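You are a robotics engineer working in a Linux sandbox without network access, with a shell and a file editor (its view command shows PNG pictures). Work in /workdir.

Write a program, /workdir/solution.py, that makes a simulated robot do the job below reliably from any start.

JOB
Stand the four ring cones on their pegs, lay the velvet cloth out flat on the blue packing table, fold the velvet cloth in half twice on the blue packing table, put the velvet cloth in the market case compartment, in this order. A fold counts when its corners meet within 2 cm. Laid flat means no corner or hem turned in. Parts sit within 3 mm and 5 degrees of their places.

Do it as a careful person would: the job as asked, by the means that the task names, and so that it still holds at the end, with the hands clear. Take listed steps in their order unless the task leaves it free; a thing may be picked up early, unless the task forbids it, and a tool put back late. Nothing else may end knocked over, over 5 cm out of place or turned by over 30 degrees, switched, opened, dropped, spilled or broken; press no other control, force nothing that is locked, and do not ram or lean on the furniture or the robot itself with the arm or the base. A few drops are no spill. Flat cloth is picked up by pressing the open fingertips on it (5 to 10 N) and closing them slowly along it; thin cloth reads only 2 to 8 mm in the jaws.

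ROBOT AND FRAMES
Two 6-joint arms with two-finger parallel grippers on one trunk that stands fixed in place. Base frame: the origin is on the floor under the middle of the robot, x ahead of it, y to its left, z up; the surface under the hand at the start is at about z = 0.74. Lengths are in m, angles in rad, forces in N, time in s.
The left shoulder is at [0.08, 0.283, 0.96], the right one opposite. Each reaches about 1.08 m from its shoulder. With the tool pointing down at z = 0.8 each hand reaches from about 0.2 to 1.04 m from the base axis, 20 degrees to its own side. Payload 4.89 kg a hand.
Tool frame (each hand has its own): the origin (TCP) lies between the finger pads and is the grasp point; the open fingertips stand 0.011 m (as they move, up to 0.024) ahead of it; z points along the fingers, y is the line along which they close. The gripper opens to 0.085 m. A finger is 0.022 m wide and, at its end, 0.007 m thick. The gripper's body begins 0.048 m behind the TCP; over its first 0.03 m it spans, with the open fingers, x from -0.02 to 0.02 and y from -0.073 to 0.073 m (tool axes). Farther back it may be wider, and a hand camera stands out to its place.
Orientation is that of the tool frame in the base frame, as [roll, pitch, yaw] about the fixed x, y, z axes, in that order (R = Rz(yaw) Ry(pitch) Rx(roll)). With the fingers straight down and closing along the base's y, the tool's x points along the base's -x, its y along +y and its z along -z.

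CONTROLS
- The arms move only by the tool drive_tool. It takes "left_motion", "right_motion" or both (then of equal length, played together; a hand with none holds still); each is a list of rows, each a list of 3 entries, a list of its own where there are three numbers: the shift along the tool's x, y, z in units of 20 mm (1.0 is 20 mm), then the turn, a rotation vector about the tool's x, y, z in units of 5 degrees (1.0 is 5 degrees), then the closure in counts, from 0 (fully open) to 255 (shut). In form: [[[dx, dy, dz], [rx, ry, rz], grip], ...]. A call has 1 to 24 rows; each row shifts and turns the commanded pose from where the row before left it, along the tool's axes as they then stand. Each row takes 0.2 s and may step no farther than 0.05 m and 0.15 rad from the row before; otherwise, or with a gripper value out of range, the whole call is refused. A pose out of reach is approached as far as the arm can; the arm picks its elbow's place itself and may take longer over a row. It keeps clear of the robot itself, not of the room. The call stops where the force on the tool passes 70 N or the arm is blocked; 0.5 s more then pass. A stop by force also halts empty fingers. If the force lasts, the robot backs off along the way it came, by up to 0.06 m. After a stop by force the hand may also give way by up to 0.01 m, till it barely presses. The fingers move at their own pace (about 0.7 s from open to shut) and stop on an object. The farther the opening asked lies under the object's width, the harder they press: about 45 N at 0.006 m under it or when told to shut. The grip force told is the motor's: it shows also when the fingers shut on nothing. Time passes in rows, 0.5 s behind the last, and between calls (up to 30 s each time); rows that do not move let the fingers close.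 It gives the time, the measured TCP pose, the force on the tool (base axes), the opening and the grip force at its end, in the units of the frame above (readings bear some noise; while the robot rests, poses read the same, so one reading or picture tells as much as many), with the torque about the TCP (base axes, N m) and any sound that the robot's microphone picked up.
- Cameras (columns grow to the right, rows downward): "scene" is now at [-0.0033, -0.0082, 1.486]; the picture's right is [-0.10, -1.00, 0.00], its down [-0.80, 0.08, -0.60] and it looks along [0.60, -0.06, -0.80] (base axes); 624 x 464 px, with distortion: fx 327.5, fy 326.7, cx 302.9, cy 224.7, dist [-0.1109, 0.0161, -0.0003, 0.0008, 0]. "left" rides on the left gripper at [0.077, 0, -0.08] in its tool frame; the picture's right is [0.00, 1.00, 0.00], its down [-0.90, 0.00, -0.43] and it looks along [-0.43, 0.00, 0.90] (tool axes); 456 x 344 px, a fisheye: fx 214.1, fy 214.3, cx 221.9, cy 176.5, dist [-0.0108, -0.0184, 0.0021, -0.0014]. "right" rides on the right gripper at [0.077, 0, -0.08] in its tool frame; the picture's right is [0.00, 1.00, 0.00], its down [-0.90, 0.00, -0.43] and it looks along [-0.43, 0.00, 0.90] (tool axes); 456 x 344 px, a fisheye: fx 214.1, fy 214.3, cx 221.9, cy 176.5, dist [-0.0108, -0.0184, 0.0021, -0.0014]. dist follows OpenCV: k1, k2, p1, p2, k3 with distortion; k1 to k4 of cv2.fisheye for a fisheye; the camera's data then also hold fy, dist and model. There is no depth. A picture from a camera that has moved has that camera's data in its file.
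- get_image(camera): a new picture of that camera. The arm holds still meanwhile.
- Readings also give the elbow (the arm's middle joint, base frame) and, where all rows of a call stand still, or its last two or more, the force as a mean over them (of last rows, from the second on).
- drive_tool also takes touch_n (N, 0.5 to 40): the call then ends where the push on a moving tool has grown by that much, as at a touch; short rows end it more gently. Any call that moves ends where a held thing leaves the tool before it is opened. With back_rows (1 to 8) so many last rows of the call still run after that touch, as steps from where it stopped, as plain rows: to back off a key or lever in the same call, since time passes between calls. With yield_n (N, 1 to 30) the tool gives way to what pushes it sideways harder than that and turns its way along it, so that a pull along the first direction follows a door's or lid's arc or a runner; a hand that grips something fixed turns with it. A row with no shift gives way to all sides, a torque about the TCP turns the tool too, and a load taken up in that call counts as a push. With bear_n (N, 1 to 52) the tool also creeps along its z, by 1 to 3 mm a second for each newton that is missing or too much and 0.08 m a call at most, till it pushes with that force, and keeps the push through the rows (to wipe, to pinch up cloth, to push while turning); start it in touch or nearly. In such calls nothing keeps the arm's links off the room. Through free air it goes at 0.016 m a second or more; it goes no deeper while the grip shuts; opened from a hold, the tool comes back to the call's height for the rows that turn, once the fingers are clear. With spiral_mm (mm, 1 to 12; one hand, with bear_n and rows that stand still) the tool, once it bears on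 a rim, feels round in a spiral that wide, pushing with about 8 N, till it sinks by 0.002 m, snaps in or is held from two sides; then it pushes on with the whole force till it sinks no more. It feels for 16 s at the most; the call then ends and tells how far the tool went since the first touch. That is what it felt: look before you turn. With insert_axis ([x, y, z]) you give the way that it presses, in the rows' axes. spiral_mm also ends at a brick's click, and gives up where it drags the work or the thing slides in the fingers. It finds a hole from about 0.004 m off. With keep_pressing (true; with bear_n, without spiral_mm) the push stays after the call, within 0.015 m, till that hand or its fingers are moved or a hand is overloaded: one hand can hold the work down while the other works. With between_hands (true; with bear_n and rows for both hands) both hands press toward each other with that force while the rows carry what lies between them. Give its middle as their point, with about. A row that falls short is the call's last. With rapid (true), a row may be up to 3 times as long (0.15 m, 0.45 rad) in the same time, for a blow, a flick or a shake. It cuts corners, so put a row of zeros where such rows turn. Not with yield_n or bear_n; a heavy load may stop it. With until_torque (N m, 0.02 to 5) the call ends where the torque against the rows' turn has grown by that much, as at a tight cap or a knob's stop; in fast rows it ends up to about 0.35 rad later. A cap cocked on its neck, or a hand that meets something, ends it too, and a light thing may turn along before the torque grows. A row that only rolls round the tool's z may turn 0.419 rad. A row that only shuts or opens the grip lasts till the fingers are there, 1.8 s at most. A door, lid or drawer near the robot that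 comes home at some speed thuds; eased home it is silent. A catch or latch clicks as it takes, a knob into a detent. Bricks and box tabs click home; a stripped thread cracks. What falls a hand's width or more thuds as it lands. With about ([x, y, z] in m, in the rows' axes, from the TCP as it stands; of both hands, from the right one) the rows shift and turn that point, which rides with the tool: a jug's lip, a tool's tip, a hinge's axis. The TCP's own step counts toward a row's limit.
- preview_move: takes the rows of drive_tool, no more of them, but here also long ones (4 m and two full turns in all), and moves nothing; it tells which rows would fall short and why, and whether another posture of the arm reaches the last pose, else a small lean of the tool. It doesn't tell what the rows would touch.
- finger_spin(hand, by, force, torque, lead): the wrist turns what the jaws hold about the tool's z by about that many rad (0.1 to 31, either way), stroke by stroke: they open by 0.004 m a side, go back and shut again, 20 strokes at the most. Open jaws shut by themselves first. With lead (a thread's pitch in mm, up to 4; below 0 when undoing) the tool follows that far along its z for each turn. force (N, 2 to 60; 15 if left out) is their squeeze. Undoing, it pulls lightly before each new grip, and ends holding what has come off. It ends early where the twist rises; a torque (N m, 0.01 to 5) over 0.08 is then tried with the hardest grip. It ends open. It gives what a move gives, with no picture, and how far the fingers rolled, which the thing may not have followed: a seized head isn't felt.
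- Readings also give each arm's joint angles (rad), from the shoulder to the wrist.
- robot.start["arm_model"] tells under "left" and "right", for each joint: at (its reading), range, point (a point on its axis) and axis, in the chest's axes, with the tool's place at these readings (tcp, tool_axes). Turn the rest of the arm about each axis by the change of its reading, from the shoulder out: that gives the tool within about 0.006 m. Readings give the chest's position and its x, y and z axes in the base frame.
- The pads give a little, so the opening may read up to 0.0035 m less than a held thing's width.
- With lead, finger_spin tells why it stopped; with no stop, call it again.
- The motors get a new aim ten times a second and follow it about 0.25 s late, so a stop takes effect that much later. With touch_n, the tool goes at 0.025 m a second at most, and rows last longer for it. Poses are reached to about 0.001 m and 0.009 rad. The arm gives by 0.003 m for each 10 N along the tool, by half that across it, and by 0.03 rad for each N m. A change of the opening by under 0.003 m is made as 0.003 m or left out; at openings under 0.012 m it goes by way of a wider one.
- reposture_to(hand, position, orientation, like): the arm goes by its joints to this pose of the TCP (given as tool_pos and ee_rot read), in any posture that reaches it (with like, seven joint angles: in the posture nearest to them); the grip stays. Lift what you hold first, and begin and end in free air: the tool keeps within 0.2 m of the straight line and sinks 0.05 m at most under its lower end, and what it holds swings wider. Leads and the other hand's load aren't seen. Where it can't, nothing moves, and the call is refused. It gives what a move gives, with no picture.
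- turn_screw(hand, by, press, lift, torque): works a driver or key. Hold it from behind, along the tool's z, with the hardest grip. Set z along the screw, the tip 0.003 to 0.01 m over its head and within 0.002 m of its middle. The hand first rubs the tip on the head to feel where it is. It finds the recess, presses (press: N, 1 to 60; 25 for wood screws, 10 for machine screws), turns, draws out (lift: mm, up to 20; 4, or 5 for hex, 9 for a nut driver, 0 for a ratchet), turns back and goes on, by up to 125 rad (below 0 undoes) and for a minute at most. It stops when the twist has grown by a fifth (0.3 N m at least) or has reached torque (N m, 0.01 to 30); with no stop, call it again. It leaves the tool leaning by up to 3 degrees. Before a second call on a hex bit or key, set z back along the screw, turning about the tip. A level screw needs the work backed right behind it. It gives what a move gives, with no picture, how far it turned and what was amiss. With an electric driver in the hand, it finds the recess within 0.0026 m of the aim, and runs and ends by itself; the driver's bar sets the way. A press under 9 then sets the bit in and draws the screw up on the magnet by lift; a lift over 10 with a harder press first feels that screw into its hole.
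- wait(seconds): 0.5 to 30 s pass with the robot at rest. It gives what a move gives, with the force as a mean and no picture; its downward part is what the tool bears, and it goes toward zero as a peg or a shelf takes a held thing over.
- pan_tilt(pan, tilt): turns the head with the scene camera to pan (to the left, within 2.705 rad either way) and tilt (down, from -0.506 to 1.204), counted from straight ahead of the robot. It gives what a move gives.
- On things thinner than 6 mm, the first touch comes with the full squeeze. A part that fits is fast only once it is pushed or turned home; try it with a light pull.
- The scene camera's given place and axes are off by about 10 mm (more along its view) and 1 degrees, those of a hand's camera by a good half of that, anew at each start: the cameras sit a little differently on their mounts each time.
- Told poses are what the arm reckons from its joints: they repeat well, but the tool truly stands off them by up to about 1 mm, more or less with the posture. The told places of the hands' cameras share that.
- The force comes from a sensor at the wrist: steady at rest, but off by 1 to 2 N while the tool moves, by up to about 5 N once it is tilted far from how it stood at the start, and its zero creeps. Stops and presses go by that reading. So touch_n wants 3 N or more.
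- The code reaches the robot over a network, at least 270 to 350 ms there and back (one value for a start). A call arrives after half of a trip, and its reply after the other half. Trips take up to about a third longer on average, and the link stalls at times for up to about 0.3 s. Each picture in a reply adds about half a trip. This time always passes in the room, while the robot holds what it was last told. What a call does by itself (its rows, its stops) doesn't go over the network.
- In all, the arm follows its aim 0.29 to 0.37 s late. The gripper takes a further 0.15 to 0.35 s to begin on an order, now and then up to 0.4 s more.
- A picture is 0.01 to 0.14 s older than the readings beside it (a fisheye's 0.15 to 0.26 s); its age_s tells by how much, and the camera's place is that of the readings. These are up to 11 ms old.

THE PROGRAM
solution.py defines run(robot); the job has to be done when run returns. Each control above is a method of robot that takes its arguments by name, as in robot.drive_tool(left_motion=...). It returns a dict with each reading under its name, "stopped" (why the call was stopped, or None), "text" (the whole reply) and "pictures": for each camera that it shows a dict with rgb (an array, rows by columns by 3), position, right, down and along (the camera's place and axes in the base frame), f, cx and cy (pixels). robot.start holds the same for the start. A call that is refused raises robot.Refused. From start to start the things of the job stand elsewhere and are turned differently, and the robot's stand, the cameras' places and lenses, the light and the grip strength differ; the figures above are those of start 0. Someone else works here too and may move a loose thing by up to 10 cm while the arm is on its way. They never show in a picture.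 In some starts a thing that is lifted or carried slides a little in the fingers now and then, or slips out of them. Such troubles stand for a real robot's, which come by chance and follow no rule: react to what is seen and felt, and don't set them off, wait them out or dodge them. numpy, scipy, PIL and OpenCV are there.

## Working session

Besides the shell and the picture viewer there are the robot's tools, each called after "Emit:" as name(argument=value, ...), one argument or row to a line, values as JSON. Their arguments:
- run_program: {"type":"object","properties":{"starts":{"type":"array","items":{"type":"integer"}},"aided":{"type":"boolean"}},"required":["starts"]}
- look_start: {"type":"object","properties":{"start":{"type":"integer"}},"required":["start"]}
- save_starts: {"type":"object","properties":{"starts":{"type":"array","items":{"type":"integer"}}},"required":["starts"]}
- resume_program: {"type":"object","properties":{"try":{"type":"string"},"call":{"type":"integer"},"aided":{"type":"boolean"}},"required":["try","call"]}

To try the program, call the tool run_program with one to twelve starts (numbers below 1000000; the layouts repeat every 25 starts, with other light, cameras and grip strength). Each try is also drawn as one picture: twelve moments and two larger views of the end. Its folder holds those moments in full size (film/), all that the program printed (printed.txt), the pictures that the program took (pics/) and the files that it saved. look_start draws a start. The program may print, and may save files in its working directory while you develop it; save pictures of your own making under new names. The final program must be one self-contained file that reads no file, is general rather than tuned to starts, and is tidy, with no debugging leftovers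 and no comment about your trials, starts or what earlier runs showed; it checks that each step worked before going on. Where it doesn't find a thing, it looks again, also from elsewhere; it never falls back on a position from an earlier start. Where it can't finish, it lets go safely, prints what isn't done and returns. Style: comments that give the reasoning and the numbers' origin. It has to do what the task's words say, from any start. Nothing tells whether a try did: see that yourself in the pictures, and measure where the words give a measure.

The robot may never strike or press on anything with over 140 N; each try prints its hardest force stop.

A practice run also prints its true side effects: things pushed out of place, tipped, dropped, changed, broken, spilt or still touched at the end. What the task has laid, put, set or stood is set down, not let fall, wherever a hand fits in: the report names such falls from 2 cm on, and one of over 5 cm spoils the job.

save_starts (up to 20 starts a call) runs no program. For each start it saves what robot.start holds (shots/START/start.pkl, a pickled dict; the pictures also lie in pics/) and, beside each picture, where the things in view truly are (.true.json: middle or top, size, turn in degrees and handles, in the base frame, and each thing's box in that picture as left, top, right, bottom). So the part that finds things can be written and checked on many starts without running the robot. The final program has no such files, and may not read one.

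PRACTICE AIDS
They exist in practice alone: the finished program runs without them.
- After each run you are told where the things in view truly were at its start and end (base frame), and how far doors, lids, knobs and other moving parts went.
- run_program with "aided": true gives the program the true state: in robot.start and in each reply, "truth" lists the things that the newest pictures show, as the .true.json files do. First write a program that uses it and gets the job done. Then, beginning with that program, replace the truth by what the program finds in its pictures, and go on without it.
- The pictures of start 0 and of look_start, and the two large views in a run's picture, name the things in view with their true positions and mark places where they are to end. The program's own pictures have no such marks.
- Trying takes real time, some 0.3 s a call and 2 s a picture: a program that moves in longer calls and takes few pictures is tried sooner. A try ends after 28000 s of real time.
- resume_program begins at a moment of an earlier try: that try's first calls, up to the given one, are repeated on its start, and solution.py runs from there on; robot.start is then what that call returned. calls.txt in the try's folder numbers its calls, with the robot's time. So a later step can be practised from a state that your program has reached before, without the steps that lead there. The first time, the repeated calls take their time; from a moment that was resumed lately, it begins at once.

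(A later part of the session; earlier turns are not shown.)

```bash
cd /workdir; cat src/d_cloth.py
```

```text
class ClothMoves:
    """The ways of handling the cloth that its steps are made of."""
    PRESS, STEADY = 7, 4           # within the 5 to 10 N that pick up cloth; enough to drag it
    LAYER = 0.003                  # height that each layer adds
    EMPTY = 0.0012                 # jaws that read less hold nothing; two layers read 0.0024
    FIRM = 13                      # a full squeeze reads 20 N or more, a stalled one under 10
    FLAT_AT = (0.162, -0.168)      # middle of the laid-out cloth, 15 and 20 mm inside the edges

    def __init__(self, bench):
        self.bench, self.arms, self.table = bench, bench.arms, bench.table
        self.seen = None
        self.folds = 0             # how many folds have been begun on the flat cloth

    def expect(self, x, y):
        """Say round which place on the table the next look should search first."""
        self.seen = Cloth(self.table.point(x + np.array([-1, 1, 1, -1, -1]) * 0.1, y + np.array([-1, -1, 1, 1, -1]) * 0.1))

    def find(self, aside=0.0):
        """The cloth's whole outline: from above its last place, else from farther off."""
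        for wide in ((0.55, 0.0), (0.2, 0.0), (0.55, -0.2), (0.75, 0.0), (0.2, -0.2)):
            for near in (True, False):
                if near and self.seen is None:
                    continue
                place = (*wide, 0.42)
                if near:
                    x, y = self.table.local(self.seen.points).T
                    place = ((x.min() + x.max()) / 2 + aside, y.max(), 0.33)
                view = self.bench.look_from_front(*place)
                self.seen, whole = find_cloth(view, self.table, TOP + self.LAYER * (3 if self.folds == 2 else 1))
                if whole and (near or wide[0] == 0.2):
                    return self.seen
        raise Unfinished("the cloth wasn't found")

    def make_sure(self, cloth, near):
        if not cloth.agrees_with(self.bench.picture(), near):
            raise Mishap("the cloth is no longer where it was")

    def handy(self, p, yaw):
        """Of the two upright attitudes that close across `yaw`, the one easier on the left wrist."""
        plane = azimuth("left", Pose(p, down(yaw)))
        return yaw if abs(wrap(yaw - plane)) < np.pi / 2 else yaw + np.pi

    def press(self, hands, force):
        """Let the hands creep down till each of them bears on the cloth."""
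        for _ in range(5):
            self.arms.hold(hands, rows=6, bear_n=force)
            if min(self.arms.force(hand)[2] for hand in hands) > 0.7 * force:
                return
        raise Mishap("the fingertips didn't meet the cloth")

    def squeeze(self, hands):
        """Shut the jaws firmly. They give their full squeeze only where they first touch at under
        6 mm, so they are brought there first. Returns the least and the greatest opening."""
        arms, weak = self.arms, hands
        for _ in range(3):
            arms.play({hand: [(np.zeros(3), np.zeros(3), 0.0045 if hand in weak else SHUT)] for hand in hands})
            arms.hold(hands, SHUT)
            weak = [hand for hand in hands if arms.now[hand + "_finger_force"] < self.FIRM]
            if not weak:
                break
        openings = [arms.opening(hand) for hand in hands]
        return min(openings), max(openings)

    def pinch(self, cloth, poses, rows, thickest=OPEN):
        """Press the hands on the cloth and close them. Quick fingers would pull it askew."""
        arms, hands = self.arms, list(poses)
        self.bench.travel(**{hand: raised(pose, 0.06) for hand, pose in poses.items()})
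        self.make_sure(cloth, poses["left"].p)
        arms.move({hand: [raised(pose, 0.004)] for hand, pose in poses.items()}, step=0.02, touch_n=self.PRESS)
        self.press(hands, self.PRESS)
        arms.hold(hands, 0.011, rows=rows, bear_n=self.PRESS)
        least, most = self.squeeze(hands)
        if least < self.EMPTY or most > thickest:
            arms.hold(hands, poses["left"].width, rows=rows, bear_n=self.STEADY)    # this spreads it again
            raise Mishap("a hand has no cloth, or too much of it")

    def pair(self):
        """The middle between the hands, and the way from the right hand to the left."""
        left, right = (self.arms.pose(hand).p for hand in HANDS)
        return (left + right) / 2, at_height(left - right, 0)

    def carry(self, across, way, **options):
        """Lead the hands' middle through the points of `way`, as one body whose line from the right
        hand to the left lies along `across`."""
        middle, span = self.pair()
        spin = wrap(heading_of(across) - heading_of(span))
        shares = np.linspace(0, 1, 2 + int(abs(spin) / 0.1))[1:]
        stages = [(middle + share * (way[0] - middle), turn(UP * spin * share)) for share in shares]
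        stages += [(p, turn(UP * spin)) for p in way[1:]]
        poses = {hand: self.arms.pose(hand) for hand in HANDS}
        self.arms.move({hand: [Pose(p + Q @ (pose.p - middle), Q @ pose.R) for p, Q in stages]
                        for hand, pose in poses.items()}, **options)

    def drag(self, cloth, grip, axis, spin, way):
        """Press the open left hand on the cloth at `grip`, with its fingertips in line with `axis`.
        Slide the cloth through the points of `way`, turning it by `spin` on the first leg. Velvet
        slides more easily on the table than on itself, so folds stay as they are."""
        arms, width = self.arms, 0.066
        yaw = self.handy(grip, heading_of(axis) - np.pi / 2 + spin / 2) - spin / 2
        start = Pose(at_height(grip, TOP + 2 * self.LAYER + tip_length(width)), down(yaw), width)
        self.bench.travel(left=raised(start, 0.06))
        self.make_sure(cloth, grip + 0.07 * np.cross(UP, axis))
        arms.move({"left": [start]}, step=0.015, touch_n=self.STEADY)
        self.press(["left"], self.STEADY)
        z = arms.pose("left").p[2]
        arms.move({"left": [Pose(at_height(p, z), down(yaw + spin)) for p in way]}, step=0.012, bear_n=self.STEADY)
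        arms.lift(["left"], 0.05, step=0.02)
        self.seen = Cloth((cloth.points - grip) @ turn(UP * spin).T + way[-1])

    def trail(self, hands):
        """Lift what the hands hold till it hangs free, and lay it down lengthwise near the robot.
        Hanging by one corner the cloth is 0.41 long, so from z = 1.23 it clears the cones."""
        arms, table = self.arms, self.table
        poses = {hand: arms.pose(hand) for hand in hands}
        middle = np.mean([pose.p for pose in poses.values()], axis=0)
        slant = 0.055 * (len(hands) == 1)
        way = [table.point(0.14 + side * slant, y, z)
               for side, y, z in ((-1, -0.31, 1.23), (-1, -0.31, 1.12), (-0.6, -0.27, 0.97), (1, -0.05, 0.775))]
        way.insert(0, at_height(middle + 0.25 * (way[0] - middle), 1.15))
        arms.move({hand: [leaning(hand, p + at_height(pose.p - middle, 0), attitude(hand, pose)[2]) for p in way]
                   for hand, pose in poses.items()}, step=0.03)
        self.expect(0.14, -0.12)

    def set_down(self):
        """Lay down what a hand still holds instead of letting it fall, and get the hands clear."""
        arms = self.arms
        for _ in range(4):         # a loss from the fingers stops the next call as well
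            holding = [hand for hand in HANDS if arms.width[hand] == SHUT and self.EMPTY < arms.opening(hand) < 0.02]
            try:
                if holding:
                    for hand in set(HANDS) - set(holding):
                        self.bench.park(hand)
                    self.trail(holding)
                break
            except Mishap:
                continue
        self.bench.free_hands()


class Spreading(ClothMoves):
    """Step two: the cloth laid out flat.

    That is done in the table's near corner, the only part that both hands reach well. The case and
    the cones' board are slid aside for it."""
    # The case begins this far along the table while the heap, just beyond it, is picked up; and
    # this far, clear of the folded cloth at the front edge, from then on.
    CASE_FIRST, CASE_LATER = 0.29, 0.645
    # At a corner both fingertips just land on the cloth, so that they take no other layer with it.
    CORNER_INSIDE, CORNER_WIDTH = 0.022, 0.046
    TURNED_IN = 0.014              # a corner that is turned in stays 21 mm or more behind

    def __init__(self, bench):
        super().__init__(bench)
        self.board_home = None
        self.strokes = 0

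    def flatten(self, cloth):
        """Make one move toward a flat cloth, unless it is flat. Returns whether it was."""
        table = self.table
        points, outward, short = cloth.shortfalls()
        worst = np.argmax(short)
        x, y = table.local(cloth.points).T
        if y.max() > RIM / 2 and np.ptp(x[y < y.min() + 0.07]) > 0.25:
            self.draw_on()
        elif y.max() > RIM / 2 or x.min() < -RIM / 2:
            self.shift(cloth, -table.y if y.max() > RIM / 2 else table.x, 0.08)
        elif cloth.area < 0.85 * CLOTH_SIDE ** 2 or (self.strokes >= 5 and short[worst] > self.TURNED_IN):
            self.open_up(cloth)
        elif self.strokes == 0:
            # Pinching has creased the front corners, and a curl of 45 degrees hardly shows from above.
            for side in (1, -1):
                front = np.argmax(points @ (side * table.x + table.y))
                self.smooth(points[front], outward[front], short[front])
            self.strokes = 1
        elif short[worst] > self.TURNED_IN:
            self.strokes += 1
            if self.strokes == 3 and table.local(points[worst])[0] < 0.07:
                # What no stroke reaches is tucked under. It is slid out over the table's end, whose
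                # edge hooks it open on the way back.
                self.shift(cloth, -table.x, table.local(points[worst])[0] + RIM + 0.05)
            else:
                self.smooth(points[worst], outward[worst], short[worst])
        else:
            return True
        return False

    def shift(self, cloth, way, by):
        """Slide the unfolded cloth by its leading part, since pushing would ruck it."""
        spots = [p for p in cloth.points - 0.05 * cloth.outward if cloth.depth(p) > 0.03] or [cloth.middle]
        grip = max(spots, key=lambda p: min(p @ way, cloth.middle @ way + 0.06) - abs(np.cross(p - cloth.middle, way)[2]))
        self.drag(cloth, grip, np.cross(UP, way), 0.0, [grip + by * way])

    def smooth(self, point, outward, short):
        """Stroke outward, just clear of the cloth, so as to turn back what is turned over; a flap
        reaches twice as far in as the outline stays behind. Pressing alone leaves the crease in the
        velvet, so the fingers then raise a low ridge, which bends it the other way, and undo it."""
        width = 0.035
        R = down(self.handy(point, heading_of(outward) + np.pi / 2))
        start, end = (fingertips_at(point - (inside + width / 2) * outward + self.LAYER * UP, R, width)
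                      for inside in (2 * max(short, 0.007) + 0.03, 0.006))
        self.bench.travel(left=raised(start, 0.03))
        self.arms.move({"left": [start, end]}, step=0.008)
        self.press(["left"], 5)
        for opening in (0.021, width):
            self.arms.hold(["left"], opening, rows=4, bear_n=5)
        self.arms.lift(["left"], 0.04, step=0.02)

    def rated_corners(self, cloth):
        """The outline's corners, each with the doubt that it is a free corner of the cloth. A bump of
        the heap looks like one too, but moves against the table when seen from elsewhere."""
        other = self.find(aside=0.2 if self.table.local(cloth.middle)[0] < 0.45 else -0.2)
        rated = []
        for corner in cloth.corners():
            near = cloth.points[np.linalg.norm(cloth.points - corner.point, axis=1) < 0.02]
            moved = np.mean([abs(other.depth(point)) for point in near])
            # Velvet shows every slope as a change of sheen, so a flat corner is even in colour.
            side = np.cross(UP, corner.inward)
            patch = np.array([corner.point + inside * corner.inward + share * (inside - 0.006) * side
                              for inside in np.arange(0.009, 0.026, 0.002) for share in np.linspace(-0.7, 0.7, 7)])
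            uneven = min(seen.view.at(seen.view.bright, patch).std() for seen in (cloth, other))
            rated.append((abs(corner.angle - np.pi / 2) + min(1.0, moved / 0.009) ** 2 + uneven, corner))
        return sorted(rated, key=lambda item: item[0])

    def corner_pinch(self, hand, corner, obstacles):
        """The best pose for pinching a corner, or None. The hand leans only about the line of its
        jaws, so that both fingertips press; closing along the corner's diagonal is the cleanest."""
        spot = at_height(corner.point + self.CORNER_INSIDE * corner.inward, TOP)
        options = []
        for yaw in np.radians(np.arange(0, 360, 6)):
            for lean in np.arange(0, 0.7, 0.02):
                pose = fingertips_at(spot, down(yaw, lean), self.CORNER_WIDTH)
                if reaches(hand, pose) and reaches(hand, raised(pose, 0.06)):
                    room = min(clearance(raised(pose, up), obstacles) for up in (0.002, 0.05))
                    if room > -0.003 and self.bench.off_the_wall(hand, pose):
                        turned = abs(wrap(yaw - azimuth(hand, pose)))
                        options.append((40 * min(room, 0.015) + 0.3 * abs(pose.R[:, 1] @ corner.inward)
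                                        - lean - 0.1 * turned, pose))
                    break
        return max(options, key=lambda option: option[0])[1] if options else None

    def open_up(self, cloth):
        """Drape the cloth by two corners that share a hem. If none show, trail it by one corner:
        it then lies like a kite, with the opposite corner as its tail and the other two hidden.
        Draped by its tip and by a hem 80 mm from the tail, a kite frees two neighbouring corners."""
        bench = self.bench
        self.strokes = 0
        if self.table.local(cloth.middle)[0] > bench.near_wall():
            moved = bench.slide_case(self.CASE_FIRST)
        else:
            moved = self.make_room()
        if moved:
            cloth = self.find()
        rated, (width, length) = self.rated_corners(cloth), cloth.size()
        if length > 0.34 and width < 0.24:
            tip, hems = cloth.kite(0.08)
            pairs, longest = [(tip, hem) for hem in hems], 0.32
        else:
            options = [(doubt + other_doubt - 2 * span, (one, other))
                       for (doubt, one), (other_doubt, other) in itertools.combinations(rated, 2)
                       for span in [np.linalg.norm(one.point - other.point)] if 0.15 < span < CLOTH_SIDE + 0.015]
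            pairs = [pair for doubt, pair in sorted(options, key=lambda option: option[0]) if doubt < 1.0]
            longest = CLOTH_SIDE - 0.04
        obstacles = bench.obstacles(bench.seated_cones())
        for pair in pairs:
< truncated lines 267-311 >
...        for drawn, z in ((0.012, 0.83), (0.07, 0.98), (0.17, 1.12))]
        lead([held(p, span, start, by_corners and p is rise[-1]) for p in rise], step=0.03)
        lead([held(over, table.x, start)], step=0.03)
        lead([held(over, table.x, longest)], step=0.002, touch_n=6)
        spread = np.linalg.norm(self.pair()[1])
        way = [(-0.3, 1.03), (-0.22, 0.985)]
        if by_corners and spread > 0.205:
            way += [(-0.1, 0.89), (0.0, 0.8), (0.045, 0.772)]
        else:
            way += [(-0.12, 0.87), (-0.04, 0.775)]
        lead([held(table.point(x, y, z), table.x, spread) for y, z in way], step=0.03)
        for hand in HANDS:
            arms.hold([hand], 0.05)
            arms.lift([hand], 0.1, step=0.03)
            # Two thirds of an open cloth lie on the table now. A doubled one would slide off the edge.
            if hand == "left" and way[-1][0] > 0:
                lying = find_cloth(bench.look_from_front(x + 0.14, 0.0, 0.33), table, TOP)[0]
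                if lying is None or lying.area < 0.45 * CLOTH_SIDE ** 2:
                    raise Mishap("the cloth didn't hang open")
        bench.park("right")
        self.expect(x, -0.1)

    def make_room(self):
        """Slide the case and the board clear of the cloth's places. Returns whether either moved."""
        bench = self.bench
        moved = bench.slide_case(self.CASE_LATER)
        board = bench.find_board()
        if board is None:
            return moved
        ends = np.meshgrid(np.linspace(-1, 1, 26) * BOARD_LENGTH / 2, np.array([-1, 1]) * BOARD_WIDTH / 2)
        x, y = self.table.local(board.point(*ends)).reshape(-1, 2).T
        # Clear of the folded strip that is slid along the front edge, and of the laid-out cloth.
        back = max(0.0, y.max() + CLOTH_SIDE - 0.012)
        beside = y - back > self.FLAT_AT[1] - CLOTH_SIDE / 2 - 0.01
        along = max(0.0, self.FLAT_AT[0] + CLOTH_SIDE / 2 + 0.025 - x[beside].min(initial=1.0))
        if back < 0.006 and along < 0.012:
            return moved
        self.board_home = self.board_home or board
        bench.slide_board(board, along * self.table.x - back * self.table.y)
        return True

    def draw_on(self):
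        """Two shut hands press on the rear corners and draw the hanging part onto the table."""
        bench, arms, table = self.bench, self.arms, self.table
        self.make_room()
        cloth = self.find()
        left, right = (cloth.points[np.argmax(cloth.points @ (side * table.x - table.y))] for side in (1, -1))
        across = unit(left - right)
        inward = 0.02 * np.cross(UP, across)
        heading = heading_of(across)
        poses = {"left": fingertips_at(left - 0.03 * across + inward, down(heading - np.pi / 2), SHUT),
                 "right": fingertips_at(right + 0.03 * across + inward, down(heading), SHUT)}
        bench.travel(**{hand: raised(pose, 0.04) for hand, pose in poses.items()})
        self.make_sure(cloth, left)
        arms.move({hand: [raised(pose, 0.002)] for hand, pose in poses.items()}, step=0.015)
        self.press(HANDS, self.STEADY)
        goal = table.point(self.FLAT_AT[0], self.FLAT_AT[1] - CLOTH_SIDE / 2 + 0.02, self.pair()[0][2])
        self.carry(table.x, [goal], step=0.012, bear_n=self.STEADY)
        arms.lift(HANDS, 0.05, step=0.02)
        bench.park("right")


class ClothWork(Spreading):
    """Steps two to four. Each round looks at the cloth and does what its outline calls for.

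    The table's front edge serves twice: cloth that is drawn on over it comes to lie straight, and
    cloth that juts out over it can be taken by its faces, with all its layers and without a crease."""
    # Nearer than this along the front edge, a level left hand would bring its wrist into the trunk.
    EDGE_X = 0.5
    BITE_Y = RIM + 0.0025          # the fingertips stay just clear of the table's edge
    # By the number of folds: the outline's length, and the greatest width and length that it can
    # have while the corners meet. Corners 2 cm apart add 1 cm across a crease and 2 cm along it.
    FOLDED = {1: (0.301, 0.166, 0.319), 2: (0.153, 0.168, 0.168)}
    OFF2 = 0.042

    def __init__(self, bench):
        super().__init__(bench)
        self.case_home = bench.near_wall()
        self.open_side = None      # the way in which the hems of the first fold face

    def run(self):
        for _ in range(40):
            try:
                if self.advance(self.find()):
                    return
            except Mishap as mishap:
                print("cloth, trying again:", mishap)
                self.set_down()
        raise Unfinished("the cloth didn't come to lie as it should")

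    def advance(self, cloth):
        """Check what has been done so far and take the next step. Returns whether none was left."""
        while self.folds and not self.is_folded(cloth):
            self.folds -= 1
        bench, case = self.bench, self.bench.case
        # How far each point of the outline lies beyond the compartment's walls, taken at their outer faces.
        x, y = case.local(cloth.points).T
        beyond = np.max([-CASE_LENGTH / 2 - x, x - DIVIDER_X - WALL / 2, np.abs(y) - CASE_WIDTH / 2], axis=0)
        if self.folds == 2 and beyond.max() < 0:
            return not self.tidy()
        if self.folds == 2 and beyond.max() < 0.035:
            self.drag(cloth, cloth.middle, case.x, 0.0, [case.point(COMPARTMENT_X, 0.0)])
        elif sum(bench.in_case(point) for point in cloth.points) > 100:
            self.fetch(cloth, sorted(cloth.corners(), key=lambda corner: bench.in_case(corner.point)))
        elif self.folds == 2:
            self.stow(cloth)
        elif self.folds == 1:
            self.second_fold(cloth)
        elif self.flatten(cloth):
            self.first_fold(cloth)
        return False

    def is_folded(self, cloth):
        (width, length), (_, widest, longest) = cloth.size(), self.FOLDED[self.folds]
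        # Up to 35 mm of its length may hang over the table's edge, out of sight.
        return width < widest and length < longest and cloth.area > CLOTH_SIDE / 2 * (CLOTH_SIDE / self.folds - 0.04)

    def first_fold(self, cloth):
        """Lift the cloth along its middle line, so that the halves hang together; then hang it
        beyond the table's front edge and draw it back on."""
        arms, table = self.arms, self.table
        a, b, c, d = cloth.hems(table.y)
        left, right = (a + d) / 2, (b + c) / 2
        across = unit(left - right)
        # A narrow pinch, 30 mm inside the hems, raises a single ridge: two layers in the jaws.
        self.pinch(cloth, {"left": fingertips_at(left - 0.03 * across, down(heading_of(-across)), 0.044),
                           "right": fingertips_at(right + 0.03 * across, down(heading_of(across)), 0.044)}, 6, 0.006)
        self.folds, self.open_side = 1, table.y
        middle, span = self.pair()
        self.carry(span, [middle + 0.03 * UP, middle + 0.155 * UP], step=0.02)
        x = table.local(middle)[0]
        self.carry(table.x, [table.point(x, y, z) for y, z in ((0.04, 0.915), (0.04, 0.785), (0.0, 0.775), (-0.18, 0.772))],
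                   step=0.02)
        # The finger that follows brushes the pinched ridge down.
        arms.hold(HANDS, 0.04)
        self.carry(table.x, [table.point(x, -0.21, z) for z in (0.782, 0.85)], step=0.02)
        self.bench.park("right")

    def edgewise(self, frame, x, y, z, pitch, width=None):
        """The hand with its fingertips at a place in `frame`, pointing to the rear and `pitch`
        degrees down, and its jaws one above the other."""
        rear = frame.heading - np.pi / 2
        R = down(frame.heading, np.radians(90 - pitch), rear)
        return Pose(frame.point(x, y, TOP + z) - TIP_SHUT * R[:, 2], R, width)

    def bring_to_edge(self, cloth, end, side, jut, inside):
        """Slide the folded cloth till its edge that faces `end` juts out over the table's front edge,
        with EDGE_X lying `inside` its edge that faces `side`. Returns a frame at the place for the
        fingertips, square to the cloth, and where in that frame the cloth's middle lies."""
        table, half = self.table, self.FOLDED[self.folds][0] / 2
        goal = table.point(self.EDGE_X + (CLOTH_SIDE / 4 - inside) * np.sign(np.cross(end, side)[2]), RIM + jut - half)
        for slack in (1, 1, 1.5, 2, 2):
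            # What juts out droops, so the cloth is located by its other end.
            a, b, c, d = cloth.hems(end)
            axis = unit(a + b - c - d)
            middle = (c + d) / 2 + half * axis
            spin = wrap(heading_of(table.y) - heading_of(axis))
            if np.all(np.abs([spin, *(table.local(goal) - table.local(middle))]) < slack * np.array([0.07, 0.008, 0.004])):
                bite = Frame(*table.point(self.EDGE_X, self.BITE_Y)[:2], table.heading - spin)
                return bite, bite.local(middle)
            # It is turned first, where its corners clear the case and stay on the table.
            room = table.point(min(table.local(middle)[0], self.EDGE_X - 0.03), min(table.local(goal)[1], -0.115))
            self.drag(cloth, middle, axis, spin, [room, goal] if abs(spin) > 0.2 else [goal])
            self.open_side, end = turn(UP * spin) @ self.open_side, table.y
            cloth = self.find()
        raise Mishap("the cloth didn't slide to the table's edge")

    def take_at_edge(self, bite, layers):
        """Close the level left hand on what juts out over the front edge. The jaws go round the
        drooping cloth, and come up to its own level as they close."""
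        arms = self.arms
        width, z = 0.034 + layers * self.LAYER, layers * 0.0012 - 0.005
        self.bench.travel(left=self.edgewise(bite, 0, 0.02, 0.1, 70, width))
        self.make_sure(self.seen, bite.point(0, -0.09))
        arms.move({"left": [self.edgewise(bite, 0, 0.04, z, 5)]}, step=0.03)
        arms.move({"left": [self.edgewise(bite, 0, 0, z, 5)]}, step=0.01, touch_n=5)
        arms.move({"left": [raised(arms.pose("left"), 0.004)._replace(width=0.014)]}, rows=4)
        if self.squeeze(["left"])[0] < self.EMPTY:
            raise Mishap("the jaws missed the cloth at the edge")

    def second_fold(self, cloth):
        """Turn the folded cloth so that one end juts out, and carry that end over to the other. The
        first fold leaves its upper layer a little short at the end that is far from the robot. That
        end is the one to lift, since its upper layer then takes the shorter, inner way round."""
        arms = self.arms
        bite, (_, crease) = self.bring_to_edge(cloth, np.cross(self.open_side, UP), self.open_side, 0.021, 0.058)
        self.take_at_edge(bite, 2)
        self.folds = 2
        # The cloth bends 11 mm ahead of the fingertips, which is 0.118 from the crease.
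        ahead, radius = 0.011, 0.118

        def held(y, z, most):       # the hand leans back as far as it can reach, up to `most`
            for pitch in range(int(most), 0, -1):
                pose = drawn_back(self.edgewise(bite, 0, crease + y, self.LAYER + z, pitch), ahead)
                if reaches("left", pose):
                    return pose
            raise Mishap("the fold is out of reach")

        # On the way up the end is kept slack and turned upright early; a taut one would pull the
        # lower half along. On the way down it is nearly taut, so that the crease comes to the middle.
        up = [held((radius ** 1.35 - z ** 1.35) ** (1 / 1.35), z, min(90, 5 + 85 * z / 0.05))
              for z in np.r_[np.linspace(0.008, 0.11, 12), radius - 0.003, radius]]
        over = [held(-(radius - 0.012) * np.sin(angle), radius * np.cos(angle) + 0.003 * angle, 90 + min(45, np.degrees(angle)))
                for angle in np.radians(np.arange(5, 76, 5))]
        arms.move({"left": up}, step=0.02)
        arms.move({"left": over}, step=0.02)
        arms.hold(["left"], 0.03, rows=2)
        here = arms.pose("left")
        tips = here.p + TIP_SHUT * here.R[:, 2]
        y, z = bite.local(tips)[1] - 0.035, tips[2] - TOP
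        arms.move({"left": [self.edgewise(bite, 0, y, z - 0.005, 100)]}, step=0.008)
        arms.move({"left": [self.edgewise(bite, 0, y, z + 0.05, 90)]}, step=0.02)
        self.expect(self.EDGE_X, crease - CLOTH_SIDE / 4)

    def stow(self, cloth):
        """Take the folded cloth by its open side, near the four corners, and lay it into the
        compartment the same way up. The second fold then keeps the unheld side from flopping."""
        bench, arms = self.bench, self.arms
        bite, (aside, _) = self.bring_to_edge(cloth, self.open_side, np.cross(UP, self.open_side), 0.024, self.OFF2)
        bench.find_case_again()
        self.take_at_edge(bite, 4)
        radius, obstacles = 0.122, bench.obstacles(bench.seated_cones())    # from the fingertips to the far edge

        def arc(frame, x, y, z, degrees):
            """The jaws stay as level as the case's wall allows. Tilted ones would shift the layers
            against each other, by the angle times the layers' distance."""
            angle = np.radians(degrees)
            for pitch in range(5, 90):
                pose = self.edgewise(frame, x, y + radius * np.cos(angle), z + radius * np.sin(angle), pitch, 0.02)
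                if frame is bite or clearance(pose, obstacles) > 0.003:
                    break
            return pose._replace(width=None)

        # From 0.18 m the far edge hangs 25 mm above the case's walls. The cloth goes a little toward
        # the divider, to leave room for the fingers that pull the case.
        x = COMPARTMENT_X + 0.008 - aside
        arms.move({"left": [arc(bite, 0, -radius, 0.005, degrees) for degrees in range(5, 91, 5)]
                   + [arc(bite, 0, -radius, 0.06, 90)]}, step=0.015)
        arms.move({"left": [arc(bench.case, x, -0.083, z, 90) for z in (0.06, 0.01)]}, step=0.02)
        # The far edge lands first and is drawn along by 15 mm, which keeps the layers taut.
        arms.move({"left": [arc(bench.case, x, -0.083 + 0.015 * (90 - degrees) / 70, 0.01, degrees)
                            for degrees in range(85, 9, -5)]}, step=0.012)
        arms.hold(["left"], 0.02, rows=2)
        here = arms.pose("left")
        arms.move({"left": [drawn_back(here, 0.03), raised(drawn_back(here, 0.04), 0.05)]}, step=0.01)
        bench.find_case_again()
        self.expect(*self.table.local(bench.case.point(COMPARTMENT_X, 0.0)))

    def tidy(self):
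        """Slide the board and the case back to where they were. Returns whether either moved."""
        bench = self.bench
        board = self.board_home and bench.find_board()
        moved = bool(board) and np.linalg.norm(self.board_home.origin - board.origin) > 0.01
        if moved:
            bench.slide_board(board, self.board_home.origin - board.origin)
        moved = bench.slide_case(self.case_home) or moved
        self.expect(*self.table.local(bench.case.point(COMPARTMENT_X, 0.0)))
        return moved
```

```bash
cd /workdir; sed -n 262,315p src/d_cloth.py; cat src/z_run.py; cat dev/build.sh dev/harness.py
```

```text
                       for span in [np.linalg.norm(one.point - other.point)] if 0.15 < span < CLOTH_SIDE + 0.015]
            pairs = [pair for doubt, pair in sorted(options, key=lambda option: option[0]) if doubt < 1.0]
            longest = CLOTH_SIDE - 0.04
        obstacles = bench.obstacles(bench.seated_cones())
        for pair in pairs:
            corners = sorted(pair, key=lambda corner: -corner.point @ level(1.2))   # the arms don't cross
            left = self.corner_pinch("left", corners[0], obstacles)
            right = left and self.corner_pinch("right", corners[1], np.vstack([obstacles, hand_balls(left)]))
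            if right:
                self.pinch(cloth, {"left": left, "right": right}, 4)
                return self.drape(cloth, corners, longest)
        return self.fetch(cloth, [corner for _, corner in rated])

    def fetch(self, cloth, corners):
        """Trail the cloth to the near corner of the table by the first of `corners` within reach."""
        obstacles = self.bench.obstacles(self.bench.seated_cones())
        for corner in corners:
            pose = self.corner_pinch("left", corner, obstacles)
            if pose:
                self.pinch(cloth, {"left": pose}, 4)
                return self.set_down()
        raise Mishap("no corner of the cloth is within reach")

    def drape(self, cloth, corners, longest):
        """Lift the cloth by the two pinches, stretch it, and lay it down toward the front. If they
        hold a whole hem, they let go beyond the table's edge, where the corners fall open."""
        bench, arms, table = self.bench, self.arms, self.table
        middle, span = self.pair()
        yaws = {hand: attitude(hand, arms.pose(hand))[2] for hand in HANDS}
        # Once the cloth hangs, each corner is turned as it would lie in the flat cloth: with its
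        # diagonal 45 degrees off the hem, to the side where the rest of the cloth lay.
        by_corners = longest < CLOTH_SIDE
        body = np.sign(np.cross(span, cloth.middle - middle)[2]) * np.pi / 4
        twists = {"left": wrap(heading_of(-span) - body - heading_of(corners[0].inward)),
                  "right": wrap(heading_of(span) + body - heading_of(corners[1].inward))}

        def held(p, across, spread, twisted=by_corners):
            swing = wrap(heading_of(across) - heading_of(span))
            return [leaning(hand, p + side * spread / 2 * unit(across), yaws[hand] + swing + twisted * twists[hand])
                    for hand, side in zip(HANDS, (1, -1))]

        def lead(pairs, **options):
            return arms.move(dict(zip(HANDS, zip(*pairs))), **options)

        start = min(np.linalg.norm(span), longest - 0.055)       # each pinch takes up some of the hem
        x = min(self.FLAT_AT[0] + 0.09 * (not by_corners), bench.near_wall() - 0.165)
        over = table.point(x, -0.28, 1.13)           # the hanging cloth clears the cones
        toward = at_height(over - middle, 0)
        rise = [at_height(middle + min(1.0, drawn / np.linalg.norm(toward)) * toward, z)
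                for drawn, z in ((0.012, 0.83), (0.07, 0.98), (0.17, 1.12))]
        lead([held(p, span, start, by_corners and p is rise[-1]) for p in rise], step=0.03)
        lead([held(over, table.x, start)], step=0.03)
        lead([held(over, table.x, longest)], step=0.002, touch_n=6)
        spread = np.linalg.norm(self.pair()[1])


def run(robot):
    bench, cloth = Bench(robot), None
    try:
        bench.set_up()
        ConeWork(bench).run()
        cloth = ClothWork(bench)
        cloth.run()
        ConeWork(bench).run()       # the cones have ridden along with the case: check them once more
        print("The cones are on their pegs, and the cloth lies folded twice in the compartment.")
    except (Unfinished, Mishap) as trouble:
        steps = ["cones on their pegs", "cloth laid flat", "cloth folded twice", "cloth in the compartment"]
        done = 0 if cloth is None else 1 + min(cloth.folds, 2)
        print(f"Stopped, because {trouble}. Not done or not confirmed:", "; ".join(steps[done:]))
    bench.free_hands()
#!/bin/bash
# build.sh [extra files]: dev build with harness; build.sh final: clean build
cd /workdir
if [ "$1" = final ]; then cat src/*.py > solution.py; else cat src/*.py dev/harness.py "$@" > solution.py; fi
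python3 -m py_compile solution.py && echo built

# ---- dev harness
import pickle, time, builtins
np.set_printoptions(precision=4, suppress=True, linewidth=200)
class Spy:
    def __init__(s, robot): s.r=robot; s.start=robot.start; s.last=robot.start; s.Refused=robot.Refused; s.n=0; s.calls=0; s.T={}; s.note(robot.start)
    def note(s, r):
        T={}
        for t in r.get('truth') or []: T.setdefault(t['name'],[]).append(t)
        s.T.update(T)
    def get_image(s, **kw):
        r=s.r.get_image(**kw); s.calls+=1; s.note(r)
        pickle.dump((r['pictures'][kw['camera']],{k:v for k,v in r.items() if k!='pictures'},{k:v for k,v in s.last.items() if k!='pictures'},BENCH[0].mount if BENCH else None),open('p%02d.pkl'%s.n,'wb')); s.n+=1
        return r
    def drive_tool(s, **kw):
        s.last=r=s.r.drive_tool(**kw); s.calls+=1; s.note(r)
        extra=[l for l in r['text'].split('\n') if not l.startswith(('t:','left_','right_','chest','head','left joints','right joints'))]
        log('call',s.calls,'t',r['t'],{k:v for k,v in kw.items() if 'motion' not in k},*[(r[h+'_tool_pos'],r[h+'_opening'],r[h+'_finger_force'],r[h+'_ft_force']) for h in HANDS if h+'_motion' in kw],' | '.join(extra)[:300])
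        if 'touch_n' in kw and 'right_motion' in kw: log('## spread',round(np.linalg.norm(np.array(r['left_tool_pos'])-r['right_tool_pos']),3),bool(r['stopped']),'call',s.calls)
        o=_own()[0]
        if o is not None and BENCH and BENCH[0].table: log('    own',s.calls,np.round(np.c_[BENCH[0].table.local(o),o[:,2]-TOP]*1000).astype(int).tolist(),'hands',[np.round(np.r_[BENCH[0].table.local(np.array(r[h+'_tool_pos'])),r[h+'_tool_pos'][2]-TOP]*1000).astype(int).tolist() for h in HANDS])
        return r
    def __getattr__(s,k): return getattr(s.r,k)
BENCH=[]; SPY=[]; LOG=open('log.txt','w')
def log(*a): builtins.print(*a,file=LOG,flush=True)
def print(*a): log('##',*a); builtins.print(*[str(x)[:110] for x in a])
def wrap_after(cls,name,fn):
    old=getattr(cls,name)
    def new(self,*a,**k):
        r=old(self,*a,**k)
        try: fn(self,r,*a)
        except Exception as e: log('hook',name,repr(e))
        return r
    setattr(cls,name,new)
wrap_after(Bench,'__init__',lambda s,r,*a:BENCH.append(s))
def _case(b,r,*a):
    t=SPY[0].T.get('market case'); log('## case',b.case.values(),'table',b.table.values(),'mount',b.mount,'pic',SPY[0].n)
    if t: log('## case err',(b.case.origin[:2]-t[0]['centre'][:2])*1000,round(np.degrees(wrap(b.case.heading-np.pi))-t[0]['yaw'],1))
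wrap_after(Bench,'calibrate',_case); wrap_after(Bench,'find_case_again',_case)
def _cerr(c):
    t=SPY[0].T.get('ring cone')
    if not t: return np.round(c.foot,3).tolist(),np.round(c.axis,2).tolist()
    m=c.foot+0.04*c.axis; q=min(t,key=lambda x:np.linalg.norm(m-x['centre'])); return np.round((m-q['centre'])*1000,1).tolist(),round(np.degrees(np.arccos(c.axis[2]))),q['tilt']
wrap_after(ConeWork,'survey',lambda s,r:log('## survey',len(r[0]),[_cerr(c) for c in r[2]],'pic',SPY[0].n))
wrap_after(ConeWork,'take',lambda s,r,g,*a:log('## take',g.across,'w',round(g.pose.width,3),'o',s.arms.opening('left'),'lean',round(np.degrees(np.arccos(-g.pose.R[2,2]))),'z',round(g.pose.p[2]-TOP,3),'call',SPY[0].calls))
wrap_after(ConeWork,'look_closely',lambda s,r,*a:log('## close',_cerr(r),'pic',SPY[0].n))
wrap_after(ConeWork,'stand_up',lambda s,r,*a:log('## stood up; call',SPY[0].calls))
wrap_after(Bench,'case_is_in_place',lambda s,r,*a:r or log('## CASE NOT IN PLACE pic',SPY[0].n-1))
wrap_after(ConeWork,'seat',lambda s,r,g,*a:log('## seat',r,np.round((s.arms.pose('left').p-g.p)*1000,1),'call',SPY[0].calls))
def _own():
    t=SPY[0].T.get('velvet cloth')
    return (np.array(t[0]['own_corners']),t[0]) if t else (None,None)
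def _cl(tag):
    def f(s,r,*a):
        o,t=_own(); extra=''
        if tag=='find':
            q=r.hems(s.table.y); extra='quad %s sides %s miss %.3f area %.4f pic %d'%(np.round(s.table.local(q)*1000).astype(int).tolist(),np.round(np.linalg.norm(np.roll(q,-1,0)-q,axis=1)*1000).astype(int).tolist(),r.shortfalls()[2].max(),r.area,SPY[0].n-1)+' box %s'%np.round(np.sort(cv2.minAreaRect(r.points[:,:2].astype(np.float32)*1000)[1])).tolist()
        if o is None: return log('##',tag,'call',SPY[0].calls,extra)
        q=np.round(np.c_[s.table.local(o),o[:,2]-TOP]*1000).astype(int)
        if tag in ('pinch','take_at_edge'): extra=' '.join('o%.1f g%.0f'%(s.arms.opening(h)*1000,s.arms.now[h+'_finger_force']) for h in HANDS)
        D=np.linalg.norm(o[:,None]-o[None],axis=2)*1000; H=np.linalg.norm((o[:,None]-o[None])[...,:2],axis=2)*1000
        if tag=='first_fold': extra='GAPS %s'%(np.round(np.sort(D[np.triu_indices(4,1)])[:2]).tolist())
        if tag=='find' and D.max()<80: extra+=' GAP3d %.0f level %.0f'%(D.max(),H.max())
        if tag in ('second_fold','stow','tidy'): extra='GAP3d %.0f level %.0f'%(D.max(),H.max())
        log('##',tag,'call',SPY[0].calls,'own',q.tolist(),'open',t['lies_open'],'top',t['top_z'],extra)
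    return f
for n in ('find','pinch','drape','draw_on','smooth','trail','shift','first_fold','second_fold','stow','drag','bring_to_edge','take_at_edge','tidy'): wrap_after(ClothWork,n,_cl(n))
wrap_after(ClothWork,'rated_corners',lambda s,r,*a:log('## corners',[(np.round(s.table.local(c.point)*1000).astype(int).tolist(),round(np.degrees(c.angle)),round(d,2)) for d,c in r]))
wrap_after(ClothWork,'corner_pinch',lambda s,r,h,*a:log('## pinch pose',h,r and (s.table.local(r.p),np.degrees(attitude(h,r)))))
wrap_after(Bench,'find_board',lambda s,r:log('## board',r and (s.table.local(r.origin),np.degrees(r.heading)),[(s.table.local(np.array(t['centre'])),t['yaw']+180) for t in SPY[0].T.get('grey cone board',[])],'pic',SPY[0].n-1))
wrap_after(ConeWork,'run',lambda s,r:log('## CONES DONE call',SPY[0].calls,'t',s.arms.now['t']))
def restore(robot,table,case,mount):
    b=Bench(robot); b.table=Table(*table); b.case=Frame(*case); b.mount=np.array(mount); w=ClothWork(b)
    for h in HANDS:
        if robot.start[h+'_finger_force']>5: b.arms.width[h]=SHUT
    return b,b.arms,w
def own(tag=''):
    o,t=_own(); tb=BENCH[0].table; q=np.c_[tb.local(o),o[:,2]-TOP]; A=BENCH[0].arms
    log('##',tag,'call',SPY[0].calls,'own',np.round(q*1000).astype(int).tolist(),'top',t['top_z'],'hands',[np.round(np.r_[tb.local(A.pose(h).p),A.pose(h).p[2]-TOP,A.opening(h)]*1000,1).tolist() for h in HANDS],'pic',SPY[0].n); return o
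def snap(*cams):
    for c in cams: SPY[0].get_image(camera=c)
STARTX= [[0.5, 0.3483], [0.5201, 0.4208], [0.6326, 0.3267], [0.5537, 0.418], [0.6131, 0.3561], [0.6057, 0.3905], [0.5781, 0.4381], [0.5116, 0.3038], [0.5292, 0.3723], [0.508, 0.3763], [0.66, 0.3613], [0.6521, 0.4642], [0.6572, 0.3939], [0.58, 0.3157], [0.5697, 0.4232], [0.552, 0.3899], [0.5781, 0.4671], [0.6484, 0.4307], [0.648, 0.4691], [0.6171, 0.4536], [0.5106, 0.3756], [0.5577, 0.3889], [0.4906, 0.2711], [0.62, 0.3717], [0.522, 0.4187]]
def layout(robot): return int(np.argmin(np.abs(np.array(STARTX)-robot.start['left_tool_pos'][:2]).sum(1)))
_run=run
def run(robot):
    import traceback
    SPY.append(Spy(robot)); t0=time.time()
    try: (globals().get('dev_run') or _run)(SPY[0])
    except Exception as e: log('## CRASH',traceback.format_exc()); builtins.print('CRASH',repr(e)[:80])
    finally: log('## real',round(time.time()-t0),'t',SPY[0].last['t'])
```

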